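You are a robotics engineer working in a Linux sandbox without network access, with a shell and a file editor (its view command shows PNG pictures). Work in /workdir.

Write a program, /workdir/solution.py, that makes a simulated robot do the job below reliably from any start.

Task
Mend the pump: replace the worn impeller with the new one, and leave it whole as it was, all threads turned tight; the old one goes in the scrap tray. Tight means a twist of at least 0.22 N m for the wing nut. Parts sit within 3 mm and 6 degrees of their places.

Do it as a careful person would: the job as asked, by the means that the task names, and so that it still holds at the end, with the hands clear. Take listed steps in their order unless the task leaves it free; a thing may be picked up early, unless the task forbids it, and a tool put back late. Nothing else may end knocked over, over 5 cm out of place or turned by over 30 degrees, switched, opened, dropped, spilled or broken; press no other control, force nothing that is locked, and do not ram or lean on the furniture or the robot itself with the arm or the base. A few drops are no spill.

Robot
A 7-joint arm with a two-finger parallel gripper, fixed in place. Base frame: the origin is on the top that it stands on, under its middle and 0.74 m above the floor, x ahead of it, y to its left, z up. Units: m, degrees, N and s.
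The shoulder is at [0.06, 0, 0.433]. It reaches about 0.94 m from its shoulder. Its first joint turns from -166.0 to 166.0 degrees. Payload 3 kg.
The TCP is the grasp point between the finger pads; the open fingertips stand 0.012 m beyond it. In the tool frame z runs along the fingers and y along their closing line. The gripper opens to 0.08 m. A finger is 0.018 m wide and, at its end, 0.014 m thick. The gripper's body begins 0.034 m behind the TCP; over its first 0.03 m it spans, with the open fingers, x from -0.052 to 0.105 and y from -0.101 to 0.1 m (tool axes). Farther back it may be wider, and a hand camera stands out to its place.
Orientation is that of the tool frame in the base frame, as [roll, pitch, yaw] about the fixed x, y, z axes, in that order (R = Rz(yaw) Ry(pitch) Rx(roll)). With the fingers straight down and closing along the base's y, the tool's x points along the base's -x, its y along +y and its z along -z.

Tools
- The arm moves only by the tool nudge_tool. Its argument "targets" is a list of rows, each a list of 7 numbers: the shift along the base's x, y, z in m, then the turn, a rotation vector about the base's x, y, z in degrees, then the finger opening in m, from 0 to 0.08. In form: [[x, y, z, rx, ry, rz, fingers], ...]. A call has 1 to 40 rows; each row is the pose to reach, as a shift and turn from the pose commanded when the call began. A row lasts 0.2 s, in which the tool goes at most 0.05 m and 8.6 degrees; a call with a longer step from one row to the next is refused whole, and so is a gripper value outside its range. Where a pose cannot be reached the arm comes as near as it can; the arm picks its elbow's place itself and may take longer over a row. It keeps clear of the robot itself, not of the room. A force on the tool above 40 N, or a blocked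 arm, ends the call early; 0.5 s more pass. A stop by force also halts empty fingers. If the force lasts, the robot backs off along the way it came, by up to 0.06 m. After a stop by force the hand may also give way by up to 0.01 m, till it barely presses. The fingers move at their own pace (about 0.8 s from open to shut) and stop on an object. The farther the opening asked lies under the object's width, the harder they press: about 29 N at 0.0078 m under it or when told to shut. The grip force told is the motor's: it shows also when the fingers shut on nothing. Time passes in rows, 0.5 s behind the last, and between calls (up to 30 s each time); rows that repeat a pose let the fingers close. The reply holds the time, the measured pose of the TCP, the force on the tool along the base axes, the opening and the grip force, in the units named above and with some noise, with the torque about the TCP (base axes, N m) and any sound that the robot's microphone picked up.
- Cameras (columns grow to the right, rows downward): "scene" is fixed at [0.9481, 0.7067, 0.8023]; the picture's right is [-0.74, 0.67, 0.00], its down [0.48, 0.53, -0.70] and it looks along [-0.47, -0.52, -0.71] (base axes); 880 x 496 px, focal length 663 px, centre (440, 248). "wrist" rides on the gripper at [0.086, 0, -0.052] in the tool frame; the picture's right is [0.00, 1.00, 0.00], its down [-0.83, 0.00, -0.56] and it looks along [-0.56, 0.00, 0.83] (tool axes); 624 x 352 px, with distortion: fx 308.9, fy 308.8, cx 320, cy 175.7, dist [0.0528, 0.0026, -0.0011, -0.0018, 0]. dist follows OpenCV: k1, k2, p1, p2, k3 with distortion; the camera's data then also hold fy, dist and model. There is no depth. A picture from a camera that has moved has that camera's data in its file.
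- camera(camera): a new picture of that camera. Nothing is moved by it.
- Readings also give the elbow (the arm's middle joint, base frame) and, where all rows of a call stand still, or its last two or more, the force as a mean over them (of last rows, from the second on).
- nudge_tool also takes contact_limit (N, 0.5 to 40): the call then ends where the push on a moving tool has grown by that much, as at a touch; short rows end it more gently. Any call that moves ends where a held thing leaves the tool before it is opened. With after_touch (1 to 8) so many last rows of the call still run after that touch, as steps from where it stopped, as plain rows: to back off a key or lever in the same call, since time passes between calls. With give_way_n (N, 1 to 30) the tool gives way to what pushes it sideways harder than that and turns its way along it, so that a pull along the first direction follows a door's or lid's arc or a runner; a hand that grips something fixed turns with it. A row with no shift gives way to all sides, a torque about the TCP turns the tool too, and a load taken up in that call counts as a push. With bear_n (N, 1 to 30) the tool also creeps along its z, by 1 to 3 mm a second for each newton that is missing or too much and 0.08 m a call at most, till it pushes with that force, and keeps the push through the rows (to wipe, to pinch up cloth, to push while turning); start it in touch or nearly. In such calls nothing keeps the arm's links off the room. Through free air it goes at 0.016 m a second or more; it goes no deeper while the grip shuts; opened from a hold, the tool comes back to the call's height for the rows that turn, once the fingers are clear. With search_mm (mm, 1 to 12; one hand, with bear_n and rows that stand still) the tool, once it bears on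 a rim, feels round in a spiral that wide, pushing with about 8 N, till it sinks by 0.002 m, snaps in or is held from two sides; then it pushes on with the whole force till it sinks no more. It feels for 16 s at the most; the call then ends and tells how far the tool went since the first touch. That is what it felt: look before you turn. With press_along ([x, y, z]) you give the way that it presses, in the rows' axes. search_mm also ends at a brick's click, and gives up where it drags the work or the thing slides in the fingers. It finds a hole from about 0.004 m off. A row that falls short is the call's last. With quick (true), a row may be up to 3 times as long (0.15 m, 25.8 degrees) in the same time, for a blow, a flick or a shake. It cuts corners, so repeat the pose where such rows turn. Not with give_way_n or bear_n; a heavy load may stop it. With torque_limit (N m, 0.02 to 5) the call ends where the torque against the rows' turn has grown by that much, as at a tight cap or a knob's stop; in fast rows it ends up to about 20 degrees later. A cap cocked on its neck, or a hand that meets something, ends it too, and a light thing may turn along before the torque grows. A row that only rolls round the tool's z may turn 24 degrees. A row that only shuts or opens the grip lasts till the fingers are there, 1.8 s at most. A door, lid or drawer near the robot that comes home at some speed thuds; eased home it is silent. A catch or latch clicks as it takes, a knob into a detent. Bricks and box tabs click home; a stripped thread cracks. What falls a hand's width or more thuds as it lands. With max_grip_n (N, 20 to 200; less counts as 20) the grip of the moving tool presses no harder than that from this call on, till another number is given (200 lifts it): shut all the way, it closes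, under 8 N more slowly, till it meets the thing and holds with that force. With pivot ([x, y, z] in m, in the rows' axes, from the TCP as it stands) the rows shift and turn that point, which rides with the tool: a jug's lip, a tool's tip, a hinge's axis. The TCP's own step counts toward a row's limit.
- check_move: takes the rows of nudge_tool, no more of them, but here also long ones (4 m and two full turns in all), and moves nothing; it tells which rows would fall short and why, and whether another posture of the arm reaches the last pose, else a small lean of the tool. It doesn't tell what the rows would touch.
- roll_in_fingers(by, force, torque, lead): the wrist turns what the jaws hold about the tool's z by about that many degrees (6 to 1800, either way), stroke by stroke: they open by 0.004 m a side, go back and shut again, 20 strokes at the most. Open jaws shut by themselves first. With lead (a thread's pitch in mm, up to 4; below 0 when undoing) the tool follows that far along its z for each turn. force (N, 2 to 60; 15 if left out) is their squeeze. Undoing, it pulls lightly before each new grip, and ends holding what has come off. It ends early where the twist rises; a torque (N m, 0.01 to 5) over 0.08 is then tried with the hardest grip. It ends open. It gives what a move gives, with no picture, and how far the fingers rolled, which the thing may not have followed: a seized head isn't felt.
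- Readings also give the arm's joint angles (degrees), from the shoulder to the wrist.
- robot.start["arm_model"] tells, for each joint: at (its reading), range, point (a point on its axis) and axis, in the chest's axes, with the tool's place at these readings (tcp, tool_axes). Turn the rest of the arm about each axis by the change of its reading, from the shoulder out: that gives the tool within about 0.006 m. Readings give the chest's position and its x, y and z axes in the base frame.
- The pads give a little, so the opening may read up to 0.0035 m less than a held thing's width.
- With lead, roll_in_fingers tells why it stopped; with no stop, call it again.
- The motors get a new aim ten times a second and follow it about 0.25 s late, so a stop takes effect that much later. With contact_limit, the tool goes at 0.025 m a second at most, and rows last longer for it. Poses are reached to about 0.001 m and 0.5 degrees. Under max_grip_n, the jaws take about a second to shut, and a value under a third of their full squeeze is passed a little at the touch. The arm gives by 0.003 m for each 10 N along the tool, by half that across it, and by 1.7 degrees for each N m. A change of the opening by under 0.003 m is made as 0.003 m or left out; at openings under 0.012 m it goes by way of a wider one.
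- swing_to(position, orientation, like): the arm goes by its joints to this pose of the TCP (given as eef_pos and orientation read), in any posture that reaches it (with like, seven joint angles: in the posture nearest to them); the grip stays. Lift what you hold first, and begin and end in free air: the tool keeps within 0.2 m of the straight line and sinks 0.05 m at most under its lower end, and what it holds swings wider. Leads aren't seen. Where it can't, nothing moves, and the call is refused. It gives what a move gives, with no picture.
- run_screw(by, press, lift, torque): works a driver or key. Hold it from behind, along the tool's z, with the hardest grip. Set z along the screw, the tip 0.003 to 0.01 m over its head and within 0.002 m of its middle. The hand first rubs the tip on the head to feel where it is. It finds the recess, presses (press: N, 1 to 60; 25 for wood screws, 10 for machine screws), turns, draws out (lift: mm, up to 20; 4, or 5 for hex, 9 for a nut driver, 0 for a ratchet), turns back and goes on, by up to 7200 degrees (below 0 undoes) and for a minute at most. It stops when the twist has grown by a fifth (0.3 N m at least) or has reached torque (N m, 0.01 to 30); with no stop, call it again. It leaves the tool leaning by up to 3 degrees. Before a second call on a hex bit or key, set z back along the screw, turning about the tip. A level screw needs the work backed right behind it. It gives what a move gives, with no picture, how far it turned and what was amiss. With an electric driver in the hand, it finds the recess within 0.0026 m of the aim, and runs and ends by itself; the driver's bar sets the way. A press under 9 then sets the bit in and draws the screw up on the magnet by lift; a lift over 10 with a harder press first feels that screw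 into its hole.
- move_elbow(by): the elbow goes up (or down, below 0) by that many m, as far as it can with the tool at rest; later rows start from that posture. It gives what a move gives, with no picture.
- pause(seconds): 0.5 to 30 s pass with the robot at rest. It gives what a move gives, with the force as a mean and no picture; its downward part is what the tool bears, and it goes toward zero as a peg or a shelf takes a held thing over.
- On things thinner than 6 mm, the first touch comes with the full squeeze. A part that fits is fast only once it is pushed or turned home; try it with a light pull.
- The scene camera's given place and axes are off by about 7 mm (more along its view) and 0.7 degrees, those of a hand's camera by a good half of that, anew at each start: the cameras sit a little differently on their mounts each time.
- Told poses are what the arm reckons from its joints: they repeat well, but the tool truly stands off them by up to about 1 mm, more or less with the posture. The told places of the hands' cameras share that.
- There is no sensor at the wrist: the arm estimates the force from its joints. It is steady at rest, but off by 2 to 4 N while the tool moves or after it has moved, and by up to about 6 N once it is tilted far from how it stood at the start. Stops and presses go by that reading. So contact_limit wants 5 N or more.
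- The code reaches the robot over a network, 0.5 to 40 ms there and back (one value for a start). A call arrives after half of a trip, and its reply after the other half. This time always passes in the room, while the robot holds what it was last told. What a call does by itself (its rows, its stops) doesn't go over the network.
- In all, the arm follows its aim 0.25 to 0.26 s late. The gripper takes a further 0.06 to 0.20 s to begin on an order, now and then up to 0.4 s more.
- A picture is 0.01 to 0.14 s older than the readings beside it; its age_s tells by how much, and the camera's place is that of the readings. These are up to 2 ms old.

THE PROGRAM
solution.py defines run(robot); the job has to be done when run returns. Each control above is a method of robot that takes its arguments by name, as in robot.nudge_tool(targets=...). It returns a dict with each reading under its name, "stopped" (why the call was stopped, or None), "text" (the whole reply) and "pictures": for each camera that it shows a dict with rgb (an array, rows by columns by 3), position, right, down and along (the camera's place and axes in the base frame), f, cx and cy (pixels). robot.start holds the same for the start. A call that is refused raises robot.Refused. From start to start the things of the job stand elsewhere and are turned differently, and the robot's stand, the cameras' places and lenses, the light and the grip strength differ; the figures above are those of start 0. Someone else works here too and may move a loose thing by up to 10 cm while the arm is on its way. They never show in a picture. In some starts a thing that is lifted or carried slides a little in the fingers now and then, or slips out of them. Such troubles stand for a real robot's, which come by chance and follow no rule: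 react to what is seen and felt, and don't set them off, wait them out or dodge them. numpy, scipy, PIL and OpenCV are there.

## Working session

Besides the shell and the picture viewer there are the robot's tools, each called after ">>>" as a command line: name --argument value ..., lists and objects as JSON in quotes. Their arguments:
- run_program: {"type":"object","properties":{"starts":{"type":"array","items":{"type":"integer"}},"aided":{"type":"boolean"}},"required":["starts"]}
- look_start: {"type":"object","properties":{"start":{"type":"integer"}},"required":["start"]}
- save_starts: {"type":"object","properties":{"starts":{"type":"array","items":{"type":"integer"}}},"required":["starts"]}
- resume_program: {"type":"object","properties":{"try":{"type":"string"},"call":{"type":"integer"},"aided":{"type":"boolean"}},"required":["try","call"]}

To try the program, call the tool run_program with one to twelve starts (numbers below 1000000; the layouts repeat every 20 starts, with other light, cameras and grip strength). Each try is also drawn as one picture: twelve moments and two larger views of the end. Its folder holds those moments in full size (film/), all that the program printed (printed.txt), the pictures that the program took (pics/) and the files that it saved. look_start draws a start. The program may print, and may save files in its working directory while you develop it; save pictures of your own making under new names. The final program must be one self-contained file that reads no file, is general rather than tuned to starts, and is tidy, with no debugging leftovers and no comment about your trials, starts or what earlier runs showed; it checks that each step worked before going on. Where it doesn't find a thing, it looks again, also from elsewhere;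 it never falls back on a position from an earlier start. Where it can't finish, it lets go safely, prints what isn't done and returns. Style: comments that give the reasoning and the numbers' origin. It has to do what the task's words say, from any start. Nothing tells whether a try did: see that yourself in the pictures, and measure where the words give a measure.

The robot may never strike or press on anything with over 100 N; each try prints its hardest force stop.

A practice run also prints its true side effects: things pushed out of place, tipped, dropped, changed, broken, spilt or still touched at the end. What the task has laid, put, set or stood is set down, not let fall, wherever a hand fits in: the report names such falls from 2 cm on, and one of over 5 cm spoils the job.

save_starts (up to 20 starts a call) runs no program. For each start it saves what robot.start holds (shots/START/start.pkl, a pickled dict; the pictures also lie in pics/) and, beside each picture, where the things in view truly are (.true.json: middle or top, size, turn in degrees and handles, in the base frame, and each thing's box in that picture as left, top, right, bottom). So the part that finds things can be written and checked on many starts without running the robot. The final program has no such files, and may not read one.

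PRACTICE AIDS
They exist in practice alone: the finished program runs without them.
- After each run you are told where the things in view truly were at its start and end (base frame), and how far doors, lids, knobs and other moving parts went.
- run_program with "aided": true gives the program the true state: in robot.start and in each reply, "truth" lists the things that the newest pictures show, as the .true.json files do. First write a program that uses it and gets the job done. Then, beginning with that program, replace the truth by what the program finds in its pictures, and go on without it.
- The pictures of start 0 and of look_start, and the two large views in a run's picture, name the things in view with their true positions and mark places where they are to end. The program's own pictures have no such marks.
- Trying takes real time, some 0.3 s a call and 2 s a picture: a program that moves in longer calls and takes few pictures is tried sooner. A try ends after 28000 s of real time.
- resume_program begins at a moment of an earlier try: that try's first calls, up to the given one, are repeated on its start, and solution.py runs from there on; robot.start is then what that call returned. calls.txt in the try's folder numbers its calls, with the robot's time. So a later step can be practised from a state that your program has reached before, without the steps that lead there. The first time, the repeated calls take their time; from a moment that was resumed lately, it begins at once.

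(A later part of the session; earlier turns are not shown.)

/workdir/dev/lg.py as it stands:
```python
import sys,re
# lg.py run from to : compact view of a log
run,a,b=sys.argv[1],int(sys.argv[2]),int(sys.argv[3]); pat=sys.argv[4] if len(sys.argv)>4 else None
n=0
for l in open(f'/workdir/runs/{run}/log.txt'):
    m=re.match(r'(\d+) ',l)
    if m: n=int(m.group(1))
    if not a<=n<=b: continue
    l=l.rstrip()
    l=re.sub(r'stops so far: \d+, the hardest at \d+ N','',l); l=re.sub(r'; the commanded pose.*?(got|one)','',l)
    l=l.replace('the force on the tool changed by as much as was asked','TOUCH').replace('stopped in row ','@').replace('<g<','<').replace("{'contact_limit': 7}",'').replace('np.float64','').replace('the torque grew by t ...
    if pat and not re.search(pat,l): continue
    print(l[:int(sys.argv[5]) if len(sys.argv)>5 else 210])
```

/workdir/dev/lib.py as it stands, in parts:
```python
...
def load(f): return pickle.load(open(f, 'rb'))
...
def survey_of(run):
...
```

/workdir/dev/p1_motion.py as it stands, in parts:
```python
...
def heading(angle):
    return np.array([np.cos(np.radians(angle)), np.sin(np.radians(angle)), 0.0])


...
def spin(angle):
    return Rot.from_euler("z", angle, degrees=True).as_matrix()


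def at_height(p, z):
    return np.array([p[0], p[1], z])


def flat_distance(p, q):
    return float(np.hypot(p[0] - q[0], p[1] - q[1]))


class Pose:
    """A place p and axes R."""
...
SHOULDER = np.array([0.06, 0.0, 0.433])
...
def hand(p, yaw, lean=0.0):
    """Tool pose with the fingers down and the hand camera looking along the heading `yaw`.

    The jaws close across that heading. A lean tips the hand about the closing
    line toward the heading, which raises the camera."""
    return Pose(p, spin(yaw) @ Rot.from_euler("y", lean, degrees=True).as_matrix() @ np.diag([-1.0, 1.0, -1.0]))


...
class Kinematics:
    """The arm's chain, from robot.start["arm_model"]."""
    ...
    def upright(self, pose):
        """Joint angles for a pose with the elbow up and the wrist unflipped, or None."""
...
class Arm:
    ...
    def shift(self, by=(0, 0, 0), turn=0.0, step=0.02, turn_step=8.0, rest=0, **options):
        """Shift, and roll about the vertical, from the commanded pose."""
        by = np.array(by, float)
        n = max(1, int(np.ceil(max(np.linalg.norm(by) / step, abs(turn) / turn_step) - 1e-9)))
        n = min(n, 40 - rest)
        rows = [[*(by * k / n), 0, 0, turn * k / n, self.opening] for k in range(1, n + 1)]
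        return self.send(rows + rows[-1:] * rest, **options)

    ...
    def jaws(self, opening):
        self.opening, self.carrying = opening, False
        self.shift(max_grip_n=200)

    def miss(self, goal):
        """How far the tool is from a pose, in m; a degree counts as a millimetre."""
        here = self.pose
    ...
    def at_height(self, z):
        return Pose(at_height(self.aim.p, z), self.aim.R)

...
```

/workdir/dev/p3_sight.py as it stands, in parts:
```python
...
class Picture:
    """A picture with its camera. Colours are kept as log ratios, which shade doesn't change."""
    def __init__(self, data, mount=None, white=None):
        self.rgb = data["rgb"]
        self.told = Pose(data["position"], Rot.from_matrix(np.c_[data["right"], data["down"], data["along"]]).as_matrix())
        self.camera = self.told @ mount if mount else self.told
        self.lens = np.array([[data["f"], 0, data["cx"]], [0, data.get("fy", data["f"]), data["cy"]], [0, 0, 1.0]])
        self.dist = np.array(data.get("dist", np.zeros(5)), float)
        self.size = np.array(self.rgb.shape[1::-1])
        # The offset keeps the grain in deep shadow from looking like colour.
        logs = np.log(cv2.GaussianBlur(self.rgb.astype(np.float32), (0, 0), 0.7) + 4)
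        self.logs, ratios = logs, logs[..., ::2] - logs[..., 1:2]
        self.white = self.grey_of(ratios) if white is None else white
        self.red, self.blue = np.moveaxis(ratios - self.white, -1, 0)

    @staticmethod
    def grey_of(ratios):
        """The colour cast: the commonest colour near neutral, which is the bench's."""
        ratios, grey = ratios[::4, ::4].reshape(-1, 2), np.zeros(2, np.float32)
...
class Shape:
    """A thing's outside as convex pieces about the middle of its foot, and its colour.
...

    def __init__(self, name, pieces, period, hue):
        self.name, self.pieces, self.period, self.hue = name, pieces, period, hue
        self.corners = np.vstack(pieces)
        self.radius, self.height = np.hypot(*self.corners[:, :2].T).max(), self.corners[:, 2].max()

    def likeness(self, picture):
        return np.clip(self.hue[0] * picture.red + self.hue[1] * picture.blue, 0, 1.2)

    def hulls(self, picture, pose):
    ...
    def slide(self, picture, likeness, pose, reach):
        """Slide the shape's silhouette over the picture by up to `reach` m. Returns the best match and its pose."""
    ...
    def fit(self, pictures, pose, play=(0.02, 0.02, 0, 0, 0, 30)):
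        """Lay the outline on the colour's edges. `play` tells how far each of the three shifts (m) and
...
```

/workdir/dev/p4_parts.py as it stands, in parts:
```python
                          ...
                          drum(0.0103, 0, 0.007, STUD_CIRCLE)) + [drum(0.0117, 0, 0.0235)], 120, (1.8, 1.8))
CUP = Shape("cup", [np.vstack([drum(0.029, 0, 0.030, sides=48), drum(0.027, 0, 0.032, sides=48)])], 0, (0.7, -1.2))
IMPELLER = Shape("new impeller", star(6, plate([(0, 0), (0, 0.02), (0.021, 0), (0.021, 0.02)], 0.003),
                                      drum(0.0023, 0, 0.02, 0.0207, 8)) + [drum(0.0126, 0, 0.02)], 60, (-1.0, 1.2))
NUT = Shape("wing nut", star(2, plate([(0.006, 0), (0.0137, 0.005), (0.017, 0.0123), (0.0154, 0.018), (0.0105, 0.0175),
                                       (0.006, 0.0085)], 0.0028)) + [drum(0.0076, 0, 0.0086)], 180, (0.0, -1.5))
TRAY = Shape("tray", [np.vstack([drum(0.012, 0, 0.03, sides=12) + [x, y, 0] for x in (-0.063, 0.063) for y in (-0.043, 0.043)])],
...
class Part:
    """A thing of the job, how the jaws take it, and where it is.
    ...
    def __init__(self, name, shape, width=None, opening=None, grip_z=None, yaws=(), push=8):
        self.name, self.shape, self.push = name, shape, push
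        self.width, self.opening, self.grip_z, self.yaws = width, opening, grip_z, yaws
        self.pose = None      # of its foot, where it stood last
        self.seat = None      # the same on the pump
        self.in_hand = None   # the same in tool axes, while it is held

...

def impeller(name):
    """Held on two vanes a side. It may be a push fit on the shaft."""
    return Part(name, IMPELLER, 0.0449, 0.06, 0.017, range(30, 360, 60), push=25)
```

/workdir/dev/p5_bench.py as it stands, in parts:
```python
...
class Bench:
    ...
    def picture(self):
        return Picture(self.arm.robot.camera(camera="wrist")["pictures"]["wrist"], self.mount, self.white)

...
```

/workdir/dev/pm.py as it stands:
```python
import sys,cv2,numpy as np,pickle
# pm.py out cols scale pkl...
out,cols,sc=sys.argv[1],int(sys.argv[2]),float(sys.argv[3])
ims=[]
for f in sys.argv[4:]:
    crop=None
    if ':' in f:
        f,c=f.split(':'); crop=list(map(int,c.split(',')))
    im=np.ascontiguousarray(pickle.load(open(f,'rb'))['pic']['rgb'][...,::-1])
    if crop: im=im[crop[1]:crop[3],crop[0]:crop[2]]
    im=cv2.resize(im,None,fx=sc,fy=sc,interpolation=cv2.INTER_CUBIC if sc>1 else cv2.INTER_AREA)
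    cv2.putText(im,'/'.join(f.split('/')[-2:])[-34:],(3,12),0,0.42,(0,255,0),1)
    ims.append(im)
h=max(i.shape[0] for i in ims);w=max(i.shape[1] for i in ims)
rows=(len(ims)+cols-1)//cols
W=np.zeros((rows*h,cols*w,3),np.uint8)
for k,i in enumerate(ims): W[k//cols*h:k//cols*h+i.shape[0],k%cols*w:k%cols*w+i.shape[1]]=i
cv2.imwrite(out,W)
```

```bash
cd /workdir && echo 6; python dev/lg.py 014_start6 318 350 '' 190; echo 12; python dev/lg.py 014_start12 318 368 '' 190
```

```text
6
318 522s jaws<take<pick_up<fit [385.4, 265.1, 73.0] y99.0 l12 F [0, 0, 0] T -0.02 w80.1 j [142, -23, 14, -35]
319 522s travel<go<watch<take [373.1, 260.4, 72.9] y109.9 l12 F [0, 1, 1] T -0.02 w80.1 j [144, -29, 10, -38]
320 523s travel<go<watch<take [373.2, 260.6, 73.0] y109.8 l12 F [0, 1, 0] T 0.0 w80.1 j [144, -29, 10, -38]
321 PIC watch<take<pick_up new impeller(386, 265, 10) y116.0 t0
   >> watch ('new impeller', True, '[385.9, 265.5, 0.0] y55.8')
322 524s jaws<take<pick_up<fit [373.2, 260.6, 72.9] y109.8 l12 F [0, 1, 0] T -0.01 w80.1 j [144, -29, 10, -38]
323 528s feel_to<take<pick_up<fit [373.9, 261.1, 23.3] y110.3 l12 F [1, 0, 0] T 0.04 w80.1 j [140, -30, 5, -36] 
324 530s jaws<close_on<take<pick_up [373.9, 261.1, 23.4] y110.3 l12 F [1, 0, 0] T 0.02 w40.2 j [140, -30, 5, -36]
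   >> close_on ('new impeller', False, '[385.9, 265.5, 0.0] y55.9', [-4.8, 0.0, 22.9])
325 532s rise<travel<go<park [373.4, 261.3, 160.4] y110.2 l12 F [1, 1, -1] T -0.07 w40.2 j [149, -25, 22, -45]
326 532s travel<go<park<take [385.2, 265.2, 159.8] y114.2 l12 F [-1, -1, -1] T 0.04 w40.2 j [148, -27, 22, -48]
327 533s travel<go<park<take [385.5, 265.4, 159.8] y114.2 l12 F [0, -1, -1] T 0.02 w40.2 j [148, -26, 22, -48]
328 PIC park<take<pick_up new impeller(385, 268, 147) y109.0 t0
329 535s set_down<park<take<pick_up [385.5, 265.1, 41.0] y114.2 l12 F [0, 1, -2] T 0.06 w40.2 j [140, -31, 7, -41]
330 538s feel_to<lower<set_down<park [385.4, 265.7, 23.1] y114.2 l12 F [0, 2, -1] T 0.13 w40.2 j [138, -31, 5, -40]  @12: TOUCH
331 539s feel_to<lower<set_down<park [385.5, 265.7, 23.1] y114.1 l12 F [0, 2, 0] T 0.12 w40.2 j [138, -31, 5, -40]  @3: TOUCH
332 540s jaws<let_go<set_down<park [385.4, 265.7, 23.0] y114.2 l12 F [0, 2, -1] T 0.14 w60.0 j [138, -31, 5, -40]
333 541s rise<let_go<set_down<park [385.7, 265.6, 72.9] y114.2 l12 F [-1, 2, -1] T -0.17 w60.0 j [142, -31, 11, -42]
   >> park ('new impeller', '[385.5, 265.6, 0.0] y59.7')
334 542s jaws<take<pick_up<fit [385.8, 265.7, 72.9] y114.2 l12 F [-1, 2, -1] T -0.21 w80.1 j [142, -31, 11, -42]
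335 544s travel<go<watch<take [386.0, 265.1, 66.9] y149.9 l0 F [0, 0, -1] T 0.11 w80.1 j [142, -42, 5, -78]
336 544s travel<go<watch<take [385.9, 265.3, 67.0] y149.8 l0 F [0, 0, -1] T 0.11 w80.1 j [142, -42, 5, -77] {'by': 0.2} out of reach, approached as far as the arm can: row 1
337 545s travel<go<watch<take [385.9, 265.3, 67.0] y149.8 l0 F [0, 0, -1] T 0.13 w80.1 j [142, -42, 5, -77]
338 PIC watch<take<pick_up new impeller(385, 268, 10) y109.0 t0
   >> watch ('new impeller', False, '[385.7, 268.3, -0.0] y49.5')
339 548s jaws<take<pick_up<fit [385.9, 265.3, 67.0] y149.8 l0 F [0, 0, -1] T 0.11 w80.1 j [142, -42, 5, -77]
340 549s rise<travel<go<watch [385.5, 265.4, 73.1] y149.8 l0 F [0, 0, -2] T 0.07 w80.1 j [143, -41, 6, -78]
341 551s travel<go<watch<take [372.6, 266.3, 72.9] y100.0 l-0 F [-2, 1, -1] T -0.1 w80.1 j [147, -22, 1, -42]
342 552s travel<go<watch<take [372.7, 266.2, 72.9] y100.2 l-0 F [-2, 1, -1] T -0.11 w80.1 j [147, -22, 1, -42]
343 PIC watch<take<pick_up
   >> watch ('new impeller', True, '[385.6, 268.3, -0.0] y49.3')
344 553s jaws<take<pick_up<fit [372.7, 266.2, 72.9] y100.2 l-0 F [-2, 1, -1] T -0.11 w80.1 j [147, -22, 1, -42]
345 557s feel_to<take<pick_up<fit [372.6, 266.3, 23.3] y100.2 l-0 F [0, 1, -1] T 0.03 w80.1 j [142, -22, -3, -41] 
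346 562s jaws<close_on<take<pick_up [372.9, 266.5, 23.3] y100.2 l-0 F [-1, 2, 1] T -0.01 w39.0 j [142, -22, -3, -41]
   >> close_on ('new impeller', False, '[385.6, 268.3, -0.0] y49.3', [0.5, 0.0, 23.3])
347 564s rise<travel<go<park [372.6, 265.9, 160.2] y100.2 l-0 F [-1, 0, -3] T -0.06 w39.0 j [152, -15, 14, -49]
348 568s travel<go<park<take [385.3, 265.6, 159.4] y-6.0 l-0 F [-1, 1, -2] T 0.11 w39.0 j [151, 6, 14, 40]
349 568s travel<go<park<take [385.3, 265.7, 159.5] y-5.9 l0 F [-1, 2, -2] T 0.1 w39.0 j [151, 6, 14, 40]
350 PIC park<take<pick_up new impeller(386, 264, 146) y-8.0 t0
12
318 516s jaws<take<pick_up<fit [274.5, -355.0, 72.8] y-120.1 l-0 F [1, 1, 0] T 0.15 w79.9 j [146, 27, 2, 40]
319 520s feel_to<take<pick_up<fit [276.1, -356.1, 22.9] y-120.1 l-0 F [0, 0, 2] T 0.02 w79.9 j [141, 27, -2, 38] 
320 525s jaws<close_on<take<pick_up [276.1, -356.1, 23.0] y-120.1 l-0 F [1, 0, 2] T 0.02 w39.2 j [141, 27, -2, 38]
   >> close_on ('new impeller', False, '[265.1, -349.9, -0.0] y2.5', [-0.1, 0.0, 23.0])
321 527s rise<travel<go<park [275.9, -355.6, 160.1] y-120.0 l-0 F [1, 0, -1] T -0.02 w39.2 j [151, 18, 14, 47]
322 528s travel<go<park<take [343.3, -421.2, 159.3] y-146.1 l-0 F [-1, 0, 0] T -0.01 w39.1 j [134, 23, 23, 73]
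323 529s travel<go<park<take [342.3, -422.3, 160.4] y-146.0 l-0 F [0, 1, 1] T 0.03 w39.1 j [134, 23, 23, 73]
324 PIC park<take<pick_up new impeller(342, -421, 147) y-144.0 t0
325 531s set_down<park<take<pick_up [343.2, -421.9, 40.4] y-146.0 l-0 F [0, 0, 3] T 0.16 w39.1 j [126, 31, 12, 67]
326 534s feel_to<lower<set_down<park [342.7, -422.3, 22.9] y-146.0 l-0 F [0, 2, 2] T 0.17 w39.1 j [124, 31, 10, 66]  @11: TOUCH
327 535s feel_to<lower<set_down<park [342.7, -422.1, 22.9] y-146.0 l-0 F [0, 0, 2] T 0.02 w39.1 j [124, 31, 11, 66]  @3: TOUCH
328 536s jaws<let_go<set_down<park [342.8, -422.2, 22.9] y-146.0 l-0 F [0, 0, 1] T 0.0 w60.1 j [124, 31, 10, 66]
329 537s rise<let_go<set_down<park [341.9, -421.6, 73.0] y-146.0 l-0 F [0, 0, 2] T -0.08 w60.1 j [129, 30, 15, 67]
   >> park ('new impeller', '[342.5, -422.3, 0.0] y-23.4')
330 539s jaws<take<pick_up<fit [342.3, -421.9, 73.2] y-146.0 l-0 F [-1, 0, 0] T -0.06 w80.0 j [129, 30, 15, 68]
331 541s rise<travel<go<watch [342.7, -421.3, 160.5] y-146.0 l-0 F [1, -1, 0] T 0.02 w80.0 j [134, 23, 23, 73]
332 547s travel<go<watch<take [355.2, -424.7, 160.1] y80.0 l12 F [-2, 0, 2] T 0.17 w80.0 j [135, -39, 14, -100]
333 548s travel<go<watch<take [355.3, -424.7, 160.1] y79.8 l12 F [-1, 0, 1] T 0.18 w80.0 j [135, -39, 14, -100] {'by': 0.2} out of reach, approached as far as the arm can: row 1
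334 549s travel<go<watch<take [355.1, -424.8, 73.0] y79.8 l12 F [-1, 1, 0] T 0.08 w80.0 j [129, -47, 5, -90]
335 PIC watch<take<pick_up new impeller(376, -432, 60) y82.0 t12
336 552s rise<travel<look_from_above<locate [355.5, -424.7, 330.0] y79.8 l12 F [-1, 0, 2] T 0.1 w80.0 j [137, -15, 35, -121]
337 556s travel<look_from_above<locate<watch [366.3, -457.4, 330.2] y-56.3 l34 F [2, 1, 0] T 0.05 w80.0 j [92, -2, 93, 1]
338 557s travel<look_from_above<locate<watch [366.1, -457.5, 329.2] y-56.3 l34 F [2, 0, 0] T -0.01 w80.0 j [92, -2, 93, 1]
339 PIC look_from_above<locate<watch new impeller(344, -462, 318) y-53.0 t34 worn impelle(610, -543, 14) y151.0 t0 wire spool(-42, -633, 323) y-170.0 t0
340 561s travel<look_from_above<locate<watch [377.6, -398.3, 330.1] y33.9 l34 F [-2, 0, 2] T 0.16 w80.0 j [127, -39, 62, -51]
341 562s travel<look_from_above<locate<watch [377.6, -398.5, 330.0] y33.7 l34 F [-2, 0, 2] T 0.16 w80.0 j [127, -39, 63, -51] {'by': 0.2} out of reach, approached as far as the arm can: row 
342 562s travel<look_from_above<locate<watch [377.7, -399.6, 329.7] y33.7 l34 F [-2, 0, 2] T 0.07 w80.0 j [126, -39, 63, -51]
343 PIC look_from_above<locate<watch new impeller(383, -421, 319) y36.0 t34
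344 566s travel<look_from_above<locate<watch [499.1, -404.8, 342.4] y-42.9 l20 F [0, 1, 0] T -0.03 w80.0 j [93, -5, 81, 4]
345 566s travel<look_from_above<locate<watch [498.8, -404.8, 342.4] y-42.7 l20 F [0, 0, 1] T -0.04 w80.0 j [93, -5, 81, 4]
346 PIC look_from_above<locate<watch new impeller(481, -416, 330) y-40.0 t20
347 569s travel<look_from_above<locate<watch [293.6, -190.3, 330.1] y-39.0 l34 F [1, 0, 0] T 0.05 w80.0 j [147, 3, 79, -3]
348 570s travel<look_from_above<locate<watch [294.2, -190.2, 328.9] y-39.0 l34 F [1, 0, 1] T -0.03 w80.0 j [147, 3, 79, -3]
349 PIC look_from_above<locate<watch new impeller(274, -202, 318) y-36.0 t34
350 572s travel<look_from_above<locate<watch [302.8, -434.0, 329.9] y-60.8 l34 F [2, 1, 0] T 0.09 w80.0 j [106, -1, 88, 1]
351 573s travel<look_from_above<locate<watch [303.7, -433.5, 329.3] y-60.6 l34 F [2, 1, 0] T 0.08 w80.0 j [106, -1, 88, 1]
352 PIC look_from_above<locate<watch new impeller(281, -437, 319) y-58.0 t34
353 577s travel<look_from_above<locate<watch [511.4, -225.6, 330.8] y-26.6 l34 F [1, 2, 0] T 0.09 w80.0 j [105, -5, 89, 4]
354 578s travel<look_from_above<locate<watch [511.4, -224.6, 329.4] y-26.5 l34 F [-1, 1, 0] T 0.17 w80.0 j [105, -5, 89, 5]
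355 PIC look_from_above<locate<watch new impeller(495, -240, 319) y-24.0 t34
356 580s travel<look_from_above<locate<watch [491.5, -403.9, 368.5] y-43.0 l0 F [1, 1, 0] T -0.02 w80.0 j [113, -2, 55, 1]
357 581s travel<look_from_above<locate<watch [491.7, -403.5, 368.5] y-42.9 l0 F [1, 1, 0] T -0.02 w80.0 j [113, -2, 55, 1]
358 PIC look_from_above<locate<watch new impeller(477, -418, 355) y-41.0 t0
359 585s travel<look_from_above<locate<watch [373.0, -74.0, 329.6] y-13.2 l34 F [1, 1, 1] T 0.04 w80.0 j [143, 3, 79, -4]
360 586s travel<look_from_above<locate<watch [373.3, -74.3, 329.6] y-13.3 l34 F [1, 0, 1] T 0.06 w80.0 j [143, 4, 79, -4]
361 PIC look_from_above<locate<watch new impeller(361, -93, 319) y-10.0 t34
362 588s travel<look_from_above<locate<watch [153.9, -295.6, 329.8] y-72.5 l34 F [1, 1, 1] T 0.02 w80.0 j [145, 0, 80, 0]
363 589s travel<look_from_above<locate<watch [154.4, -295.6, 329.8] y-72.2 l34 F [2, 1, 1] T 0.06 w80.0 j [145, 0, 80, 0]
364 PIC look_from_above<locate<watch new impeller(132, -294, 319) y-69.0 t34
365 592s travel<look_from_above<locate<watch [367.8, -537.3, 341.7] y-60.3 l20 F [1, 1, 1] T 0.03 w80.0 j [87, -2, 83, 2]
366 593s travel<look_from_above<locate<watch [367.7, -537.3, 341.8] y-60.3 l20 F [1, 1, 0] T -0.01 w80.0 j [87, -2, 83, 1]
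367 PIC look_from_above<locate<watch new impeller(347, -543, 330) y-58.0 t20
   >> locate ('new impeller', '[154.0, -739.0, 0.0] y-12.7')
   >> watch ('new impeller', False, '[154.0, -739.0, 0.0] y-12.7')
```

```bash
cd /workdir && python dev/pm.py /tmp/m1.png 2 1.2 runs/014_start2/c0526.pkl runs/014_start2/c0530.pkl runs/014_start5/c0097.pkl runs/014_start0/c0100.pkl && echo ok
```

```text
ok
```

View /tmp/m1.png

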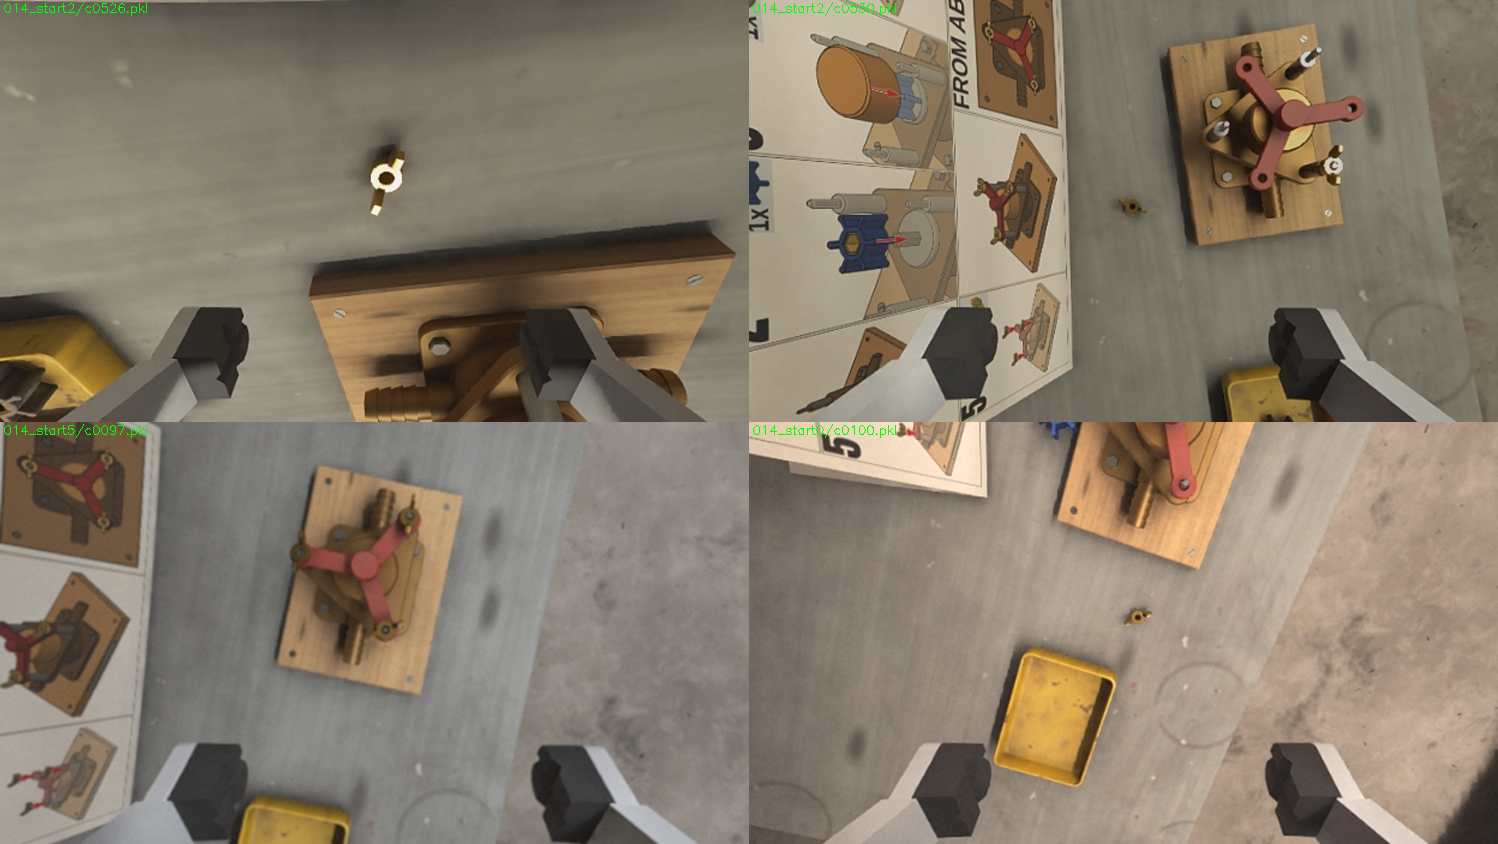

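```bash
cd /workdir && cat > /tmp/t4.py <<'EOF'
exec(open('/workdir/dev/lib.py').read())
print('turns used for the yoke', np.arange(-180,180,120))
st=load('/workdir/shots/15/start.pkl'); K=Kinematics(st)
for r in (0.77,0.79,0.81):
  for turn in (180,0):
    row=[]
    for lean in (0,8,16,24,32):
        g=hand(at_height(SHOULDER+r*heading(-90),0.021),-90+turn,lean); j=K.upright(g)
        row.append(None if j is None else (int(j[3]),int(j[5])))
    print(r,turn,row)
d=load('/workdir/runs/014_start2/c0526.pkl'); rgb=d['pic']['rgb']
print(rgb[140:158:2,310:336:3].reshape(9,-1)[:, :27])
for s in (0,1,2,3,4,5,6,7,12,15,17,19):
    fs=sorted(glob.glob(f'/workdir/runs/014_start{s}/c*.pkl')); v=[]
    for f in fs:
        d=load(f)
        if 'scene' in d['where']: continue
        rgb=d['pic']['rgb']; v.append((np.median(rgb[...,1]), (rgb[...,:2].min(-1)>=240).mean()))
    v=np.array(v); print(s,'median G max',v[:,0].max(),'saturated share max %.3f'%v[:,1].max())
A=[l.split() for s in (0,1,4,7) for l in open(f'/workdir/runs/014_start{s}/aims.txt')]
F=np.array([[float(x) for x in a[1:4]] for a in A if a[4]=='F']); F=F[np.abs(F).max(1)<2.5]; print(len(F),F.mean(0).round(2),F.std(0).round(2))
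EOF
python /tmp/t4.py; grep -h '>> insert\|>> height_error\|>> start_thread\|bear_n' runs/014_start*/log.txt | sed 's/np.float64//' | cut -c1-120 | sort | uniq -c | sort -rn | head -40
```

```text
turns used for the yoke [-180  -60   60]
0.77 180 [(43, 53), (59, 36), (68, 22), (74, 9), (77, -2)]
0.77 0 [(43, 53), None, None, None, None]
0.79 180 [None, (46, 42), (59, 26), (66, 13), (70, 1)]
0.79 0 [None, None, None, None, None]
0.81 180 [None, None, (46, 33), (56, 18), (61, 5)]
0.81 0 [None, None, None, None, None]
[[ 98  79  42 244 233 195 243 240 206 241 239 206 242 238 207 248 236 194
  242 234 171 242 239 218 110  95  68]
 [167 151 112 244 239 210 242 239 211 245 238 205 239 231 202 250 243 212
  243 240 211 241 238 218  80  65  35]
 [245 237 204 243 240 216 243 235 210  62  43  11  53  35  10  90  73  38
  247 243 221 242 239 223 170 158 130]
 [247 242 220 243 240 221  88  71  42  63  42  16  63  41  17  66  44  16
  224 214 188 241 239 227 242 234 214]
 [246 243 229 245 241 227  63  42  13  62  41  15  60  41  16  68  46  18
   89  74  51 243 240 231 242 233 222]
 [249 243 230 244 241 228  79  62  35  64  42  15  63  43  17  69  45  13
  189 177 150 240 238 231 243 235 221]
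 [239 231 214 243 240 224 228 219 186  70  49  14  63  40   9  82  61  29
  247 240 227 240 238 232 201 189 169]
 [164 155 132 243 240 212 245 241 202 220 209 171 203 192 158 246 236 218
  243 239 234 244 241 233 137 125 101]
 [122 112  92 242 233 195 186 173 136 249 241 211 243 240 226 244 241 236
  243 241 232 206 196 180 140 126 107]]
0 median G max 156.0 saturated share max 0.018
1 median G max 110.0 saturated share max 0.000
2 median G max 142.0 saturated share max 0.003
3 median G max 131.0 saturated share max 0.001
4 median G max 136.0 saturated share max 0.001
5 median G max 139.0 saturated share max 0.003
6 median G max 160.0 saturated share max 0.013
7 median G max 166.0 saturated share max 0.025
12 median G max 155.0 saturated share max 0.004
15 median G max 144.0 saturated share max 0.002
17 median G max 141.0 saturated share max 0.005
19 median G max 149.0 saturated share max 0.002
1577 [-0.07  0.16 -0.  ] [0.51 0.35 0.35]
      9    >> insert ('new impeller', True)
      8    >> insert ('yoke', True)
      8    >> insert ('cup', True)
      6    >> start_thread ('third wing nut', 225)
      6    >> start_thread ('second wing nut', 225)
      6    >> start_thread ('first wing nut', 225)
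      3    >> height_error ('cup', (0.6))
      2    >> height_error ('yoke', (0.4))
      2    >> height_error ('yoke', (0.3))
      2    >> height_error ('yoke', (-0.1))
      2    >> height_error ('new impeller', (0.5))
      1 630 1041s start_thread<do_up [400.6, 278.6, 123.3] y-141.0 l0 F [1, 0, 4] T -0.03 w13.9 j [146, -15, 10, -168] {'bear_n'
      1 426 695s start_thread<do_up [528.1, 97.7, 122.6] y-168.5 l0 F [1, 1, 6] T 0.05 w13.9 j [138, -20, 15, -164] {'bear_n': 6
      1 424 709s start_thread<do_up [375.1, 371.9, 122.2] y-130.2 l0 F [1, -1, 3] T 0.11 w13.9 j [135, -41, 20, -150] {'bear_n':
      1 384 620s insert<fit [480.3, 120.1, 83.4] y-29.7 l-1 F [-2, 2, 10] T 0.06 w44.8 j [144, 5, 5, 42] {'bear_n': 25, 'search_
      1 326 531s insert<fit [290.5, 389.1, 82.7] y15.7 l1 F [-1, 0, 11] T 0.22 w44.7 j [140, 14, 9, 33] {'bear_n': 25, 'search_m
      1    >> start_thread ('first wing nut', 224)
      1    >> height_error ('yoke', (0.2))
      1    >> height_error ('yoke', (-0.2))
      1    >> height_error ('new impeller', (0.9))
      1    >> height_error ('new impeller', (0.7))
      1    >> height_error ('new impeller', (0.4))
      1    >> height_error ('new impeller', (0.3))
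      1    >> height_error ('new impeller', (0.2))
      1    >> height_error ('new impeller', (0.1))
      1    >> height_error ('cup', (1.1))
      1    >> height_error ('cup', (1.0))
      1    >> height_error ('cup', (0.9))
      1    >> height_error ('cup', (0.8))
      1    >> height_error ('cup', (0.5))
```

```bash
cd /workdir/dev && python - <<'EOF'
def sub(f, *pairs):
    s=open(f).read()
    for a,b in pairs:
        assert s.count(a)==1, (f, s.count(a), a[:60])
        s=s.replace(a,b)
    open(f,'w').write(s)
open('ed.py','w').write('''def sub(f, *pairs):
    f = '/workdir/dev/' + f
    s = open(f).read()
    for a, b in pairs:
        assert s.count(a) == 1, (f, s.count(a), a[:70])
        s = s.replace(a, b)
    open(f, 'w').write(s)
def between(f, a, b, new):
    f = '/workdir/dev/' + f
    s = open(f).read(); i = s.index(a); j = s.index(b, i) if b else len(s)
    open(f, 'w').write(s[:i] + new + s[j:])
''')
exec(open('ed.py').read())
sub('p1_motion.py', ('''        self.opening, self.carrying = opening, False
        self.shift(max_grip_n=200)
''','''        self.opening, self.carrying = opening, False
        for _ in range(3):   # a finger's first touch on a fixed thing may count as a force stop
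            if not self.shift(max_grip_n=200):
                break
'''))
sub('p3_sight.py', ('''        self.red, self.blue = np.moveaxis(ratios - self.white, -1, 0)
''','''        self.red, self.blue = np.moveaxis(ratios - self.white, -1, 0)
        # Polished metal that mirrors a lamp has no colour left. The sensor's white is 240.
        dim = min(1.3 * np.median(self.rgb[..., 1]), 215)
        self.glare = np.clip((np.exp(logs[..., 1]) - dim) / (235 - dim), 0, 1).astype(np.float32)
'''), ('''    def __init__(self, name, pieces, period, hue):
        self.name, self.pieces, self.period, self.hue = name, pieces, period, hue
''','''    def __init__(self, pieces, period, hue, shiny=False):
        self.pieces, self.period, self.hue, self.shiny = pieces, period, hue, shiny
'''), ('''        return np.clip(self.hue[0] * picture.red + self.hue[1] * picture.blue, 0, 1.2)
''','''        return np.clip(self.hue[0] * picture.red + self.hue[1] * picture.blue + self.shiny * picture.glare, 0, 1.2)
'''))
s=open('p4_parts.py').read()
import re
s=re.sub(r'Shape\("[a-z ]+", ','Shape(',s).replace("0, (0.7, -1.2))","0, (0.7, -1.2), shiny=True)").replace("180, (0.0, -1.5))","180, (0.0, -1.5), shiny=True)")
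s=s.replace('''def impeller(name):
    """Held on two vanes a side. It may be a push fit on the shaft."""
    return Part(name, IMPELLER, 0.0449, 0.06, 0.017, range(30, 360, 60), push=25)''','''def impeller(name, opening):
    """Held by the tips of two opposite vanes. It may be a push fit on the shaft."""
    return Part(name, IMPELLER, 0.0449, opening, 0.017, range(30, 360, 60), push=25)''')
open('p4_parts.py','w').write(s)
EOF
cd /workdir && cat > /tmp/t5.py <<'EOF'
exec(open('/workdir/dev/lib.py').read())
# sighting of nuts and cups in the watch pictures, with and without the glare term
names={'wing nut':NUT,'impeller cup':CUP}
for s in (0,1,2,4,7,17,19):
    m,w,P,q,pics,ds,share=survey_of(f'014_start{s}')
    out=[]
    for f in sorted(glob.glob(f'/workdir/runs/014_start{s}/c*.pkl'))[:60]:
        d=load(f)
        if 'watch' not in d['where'] or 'locate' in d['where']: continue
        pic=Picture(d['pic'],m,w)
        for t in d['truth']:
            if t['name'] in names and t['centre'][2]<0.02 and flat_distance(t['centre'],d['p'])<0.01:
                sh=names[t['name']]; r=[]
                for shiny in (False,True):
                    sh.shiny=shiny
                    sc,pose=sh.slide(pic,sh.likeness(pic),Pose(at_height(t['centre'],0),spin(t['yaw']+90*0)),0.004)
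                    pose,share=sh.fit([pic],pose); r.append('%.2f/%.2f/%.1f'%(sc,share,1000*flat_distance(pose.p,t['centre'])))
                if r[0]!=r[1] and abs(float(r[0][:4])-float(r[1][:4]))>0.015: out.append(f[-8:-4]+t['name'][-3:]+' '+' '.join(r))
    print(s,out)
for s in range(20):
    L=[]
    for f in glob.glob(f'/workdir/shots/{s}/pics/*.true.json'):
        t=json.load(open(f)); t=t if isinstance(t,list) else t.get('things',t); L+=[x for x in t if x['name']=='pump leaflet']
    for f in sorted(glob.glob(f'/workdir/runs/01[14]_start{s}/c*.pkl'))[:10]:
        L+=[x for x in load(f)['truth'] or [] if x['name']=='pump leaflet']
    print(s,L and (L[0]['centre'],L[0]['yaw']),end='; ')
EOF
python /tmp/t5.py
```

```text
0 ['0360cup 0.85/0.52/0.5 0.87/0.54/1.3', '0417nut 0.88/0.90/0.3 0.90/0.94/0.1', '0615nut 0.89/0.87/0.3 0.86/0.87/0.3']
1 ['0379cup 0.91/0.65/0.6 0.89/0.65/0.5', '0450nut 0.89/0.79/0.8 0.91/0.93/0.2']
2 ['0359cup 0.89/0.74/0.7 0.85/0.74/0.6', '0414nut 0.75/0.71/0.5 0.89/0.90/0.7', '0510nut 0.60/0.48/0.4 0.88/0.93/0.5', '0518nut 0.61/0.44/0.2 0.89/0.89/0.1', '0526nut 0.60/0.43/0.5 0.89/0.90/0.4', '0535nut 0.60/0.36/5.3 0.89/0.90/0.6', '0543nut 0.60/0.46/0.4 0.89/0.90/0.4', '0552nut 0.60/0.48/0.2 0.89/0.93/0.2', '0561nut 0.61/0.37/2.2 0.89/0.88/0.3', '0570nut 0.59/0.39/5.6 0.88/0.86/0.2', '0579nut 0.61/0.35/2.2 0.89/0.89/0.2', '0588nut 0.60/0.47/0.6 0.89/0.89/0.5', '0597nut 0.61/0.49/0.3 0.90/0.93/0.4', '0606nut 0.60/0.46/0.2 0.89/0.87/0.3']
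4 ['0568nut 0.89/0.85/0.4 0.91/0.92/0.5']
7 ['0347cup 0.75/0.74/0.1 0.79/0.73/0.4', '0398nut 0.88/0.82/1.6 0.91/0.94/1.5', '0499nut 0.85/0.75/1.6 0.91/0.87/1.6', '0600nut 0.64/0.45/0.2 0.90/0.93/0.3', '0608nut 0.62/0.46/0.4 0.90/0.95/0.4', '0617nut 0.65/0.46/0.5 0.91/0.94/0.5', '0626nut 0.64/0.47/0.1 0.91/0.94/0.2', '0654nut 0.87/0.82/0.1 0.91/0.93/0.4']
17 ['0358cup 0.91/0.65/0.6 0.88/0.65/0.5', '0412nut 0.73/0.69/1.2 0.92/0.93/1.1', '0516nut 0.87/0.91/0.7 0.91/0.90/0.2', '0618nut 0.74/0.68/0.7 0.92/0.95/0.9']
19 ['0440nut 0.84/0.85/2.5 0.91/0.91/2.0', '0541nut 0.73/0.67/1.4 0.91/0.95/1.6', '0640nut 0.72/0.64/1.2 0.92/0.97/1.6']
0 ([0.409, -0.127, 0.133], -167.0); 1 ([0.611, -0.294, 0.133], 178.0); 2 ([0.485, -0.239, 0.133], 173.0); 3 ([0.471, -0.241, 0.133], 178.0); 4 ([0.403, -0.16, 0.133], -176.0); 5 ([0.587, -0.254, 0.133], -173.0); 6 ([0.534, 0.176, 0.133], -125.0); 7 ([0.517, 0.187, 0.133], -132.0); 8 ([0.517, -0.121, 0.133], 165.0); 9 ([0.432, 0.222, 0.133], -129.0); 10 ([0.507, -0.125, 0.133], -169.0); 11 ([0.538, -0.073, 0.133], 177.0); 12 ([0.264, -0.568, 0.133], 131.0); 13 ([0.416, -0.232, 0.133], 163.0); 14 []; 15 ([-0.174, -0.433, 0.133], 94.0); 16 []; 17 ([0.669, 0.167, 0.133], -140.0); 18 []; 19 ([0.401, -0.21, 0.133], -171.0); 
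```

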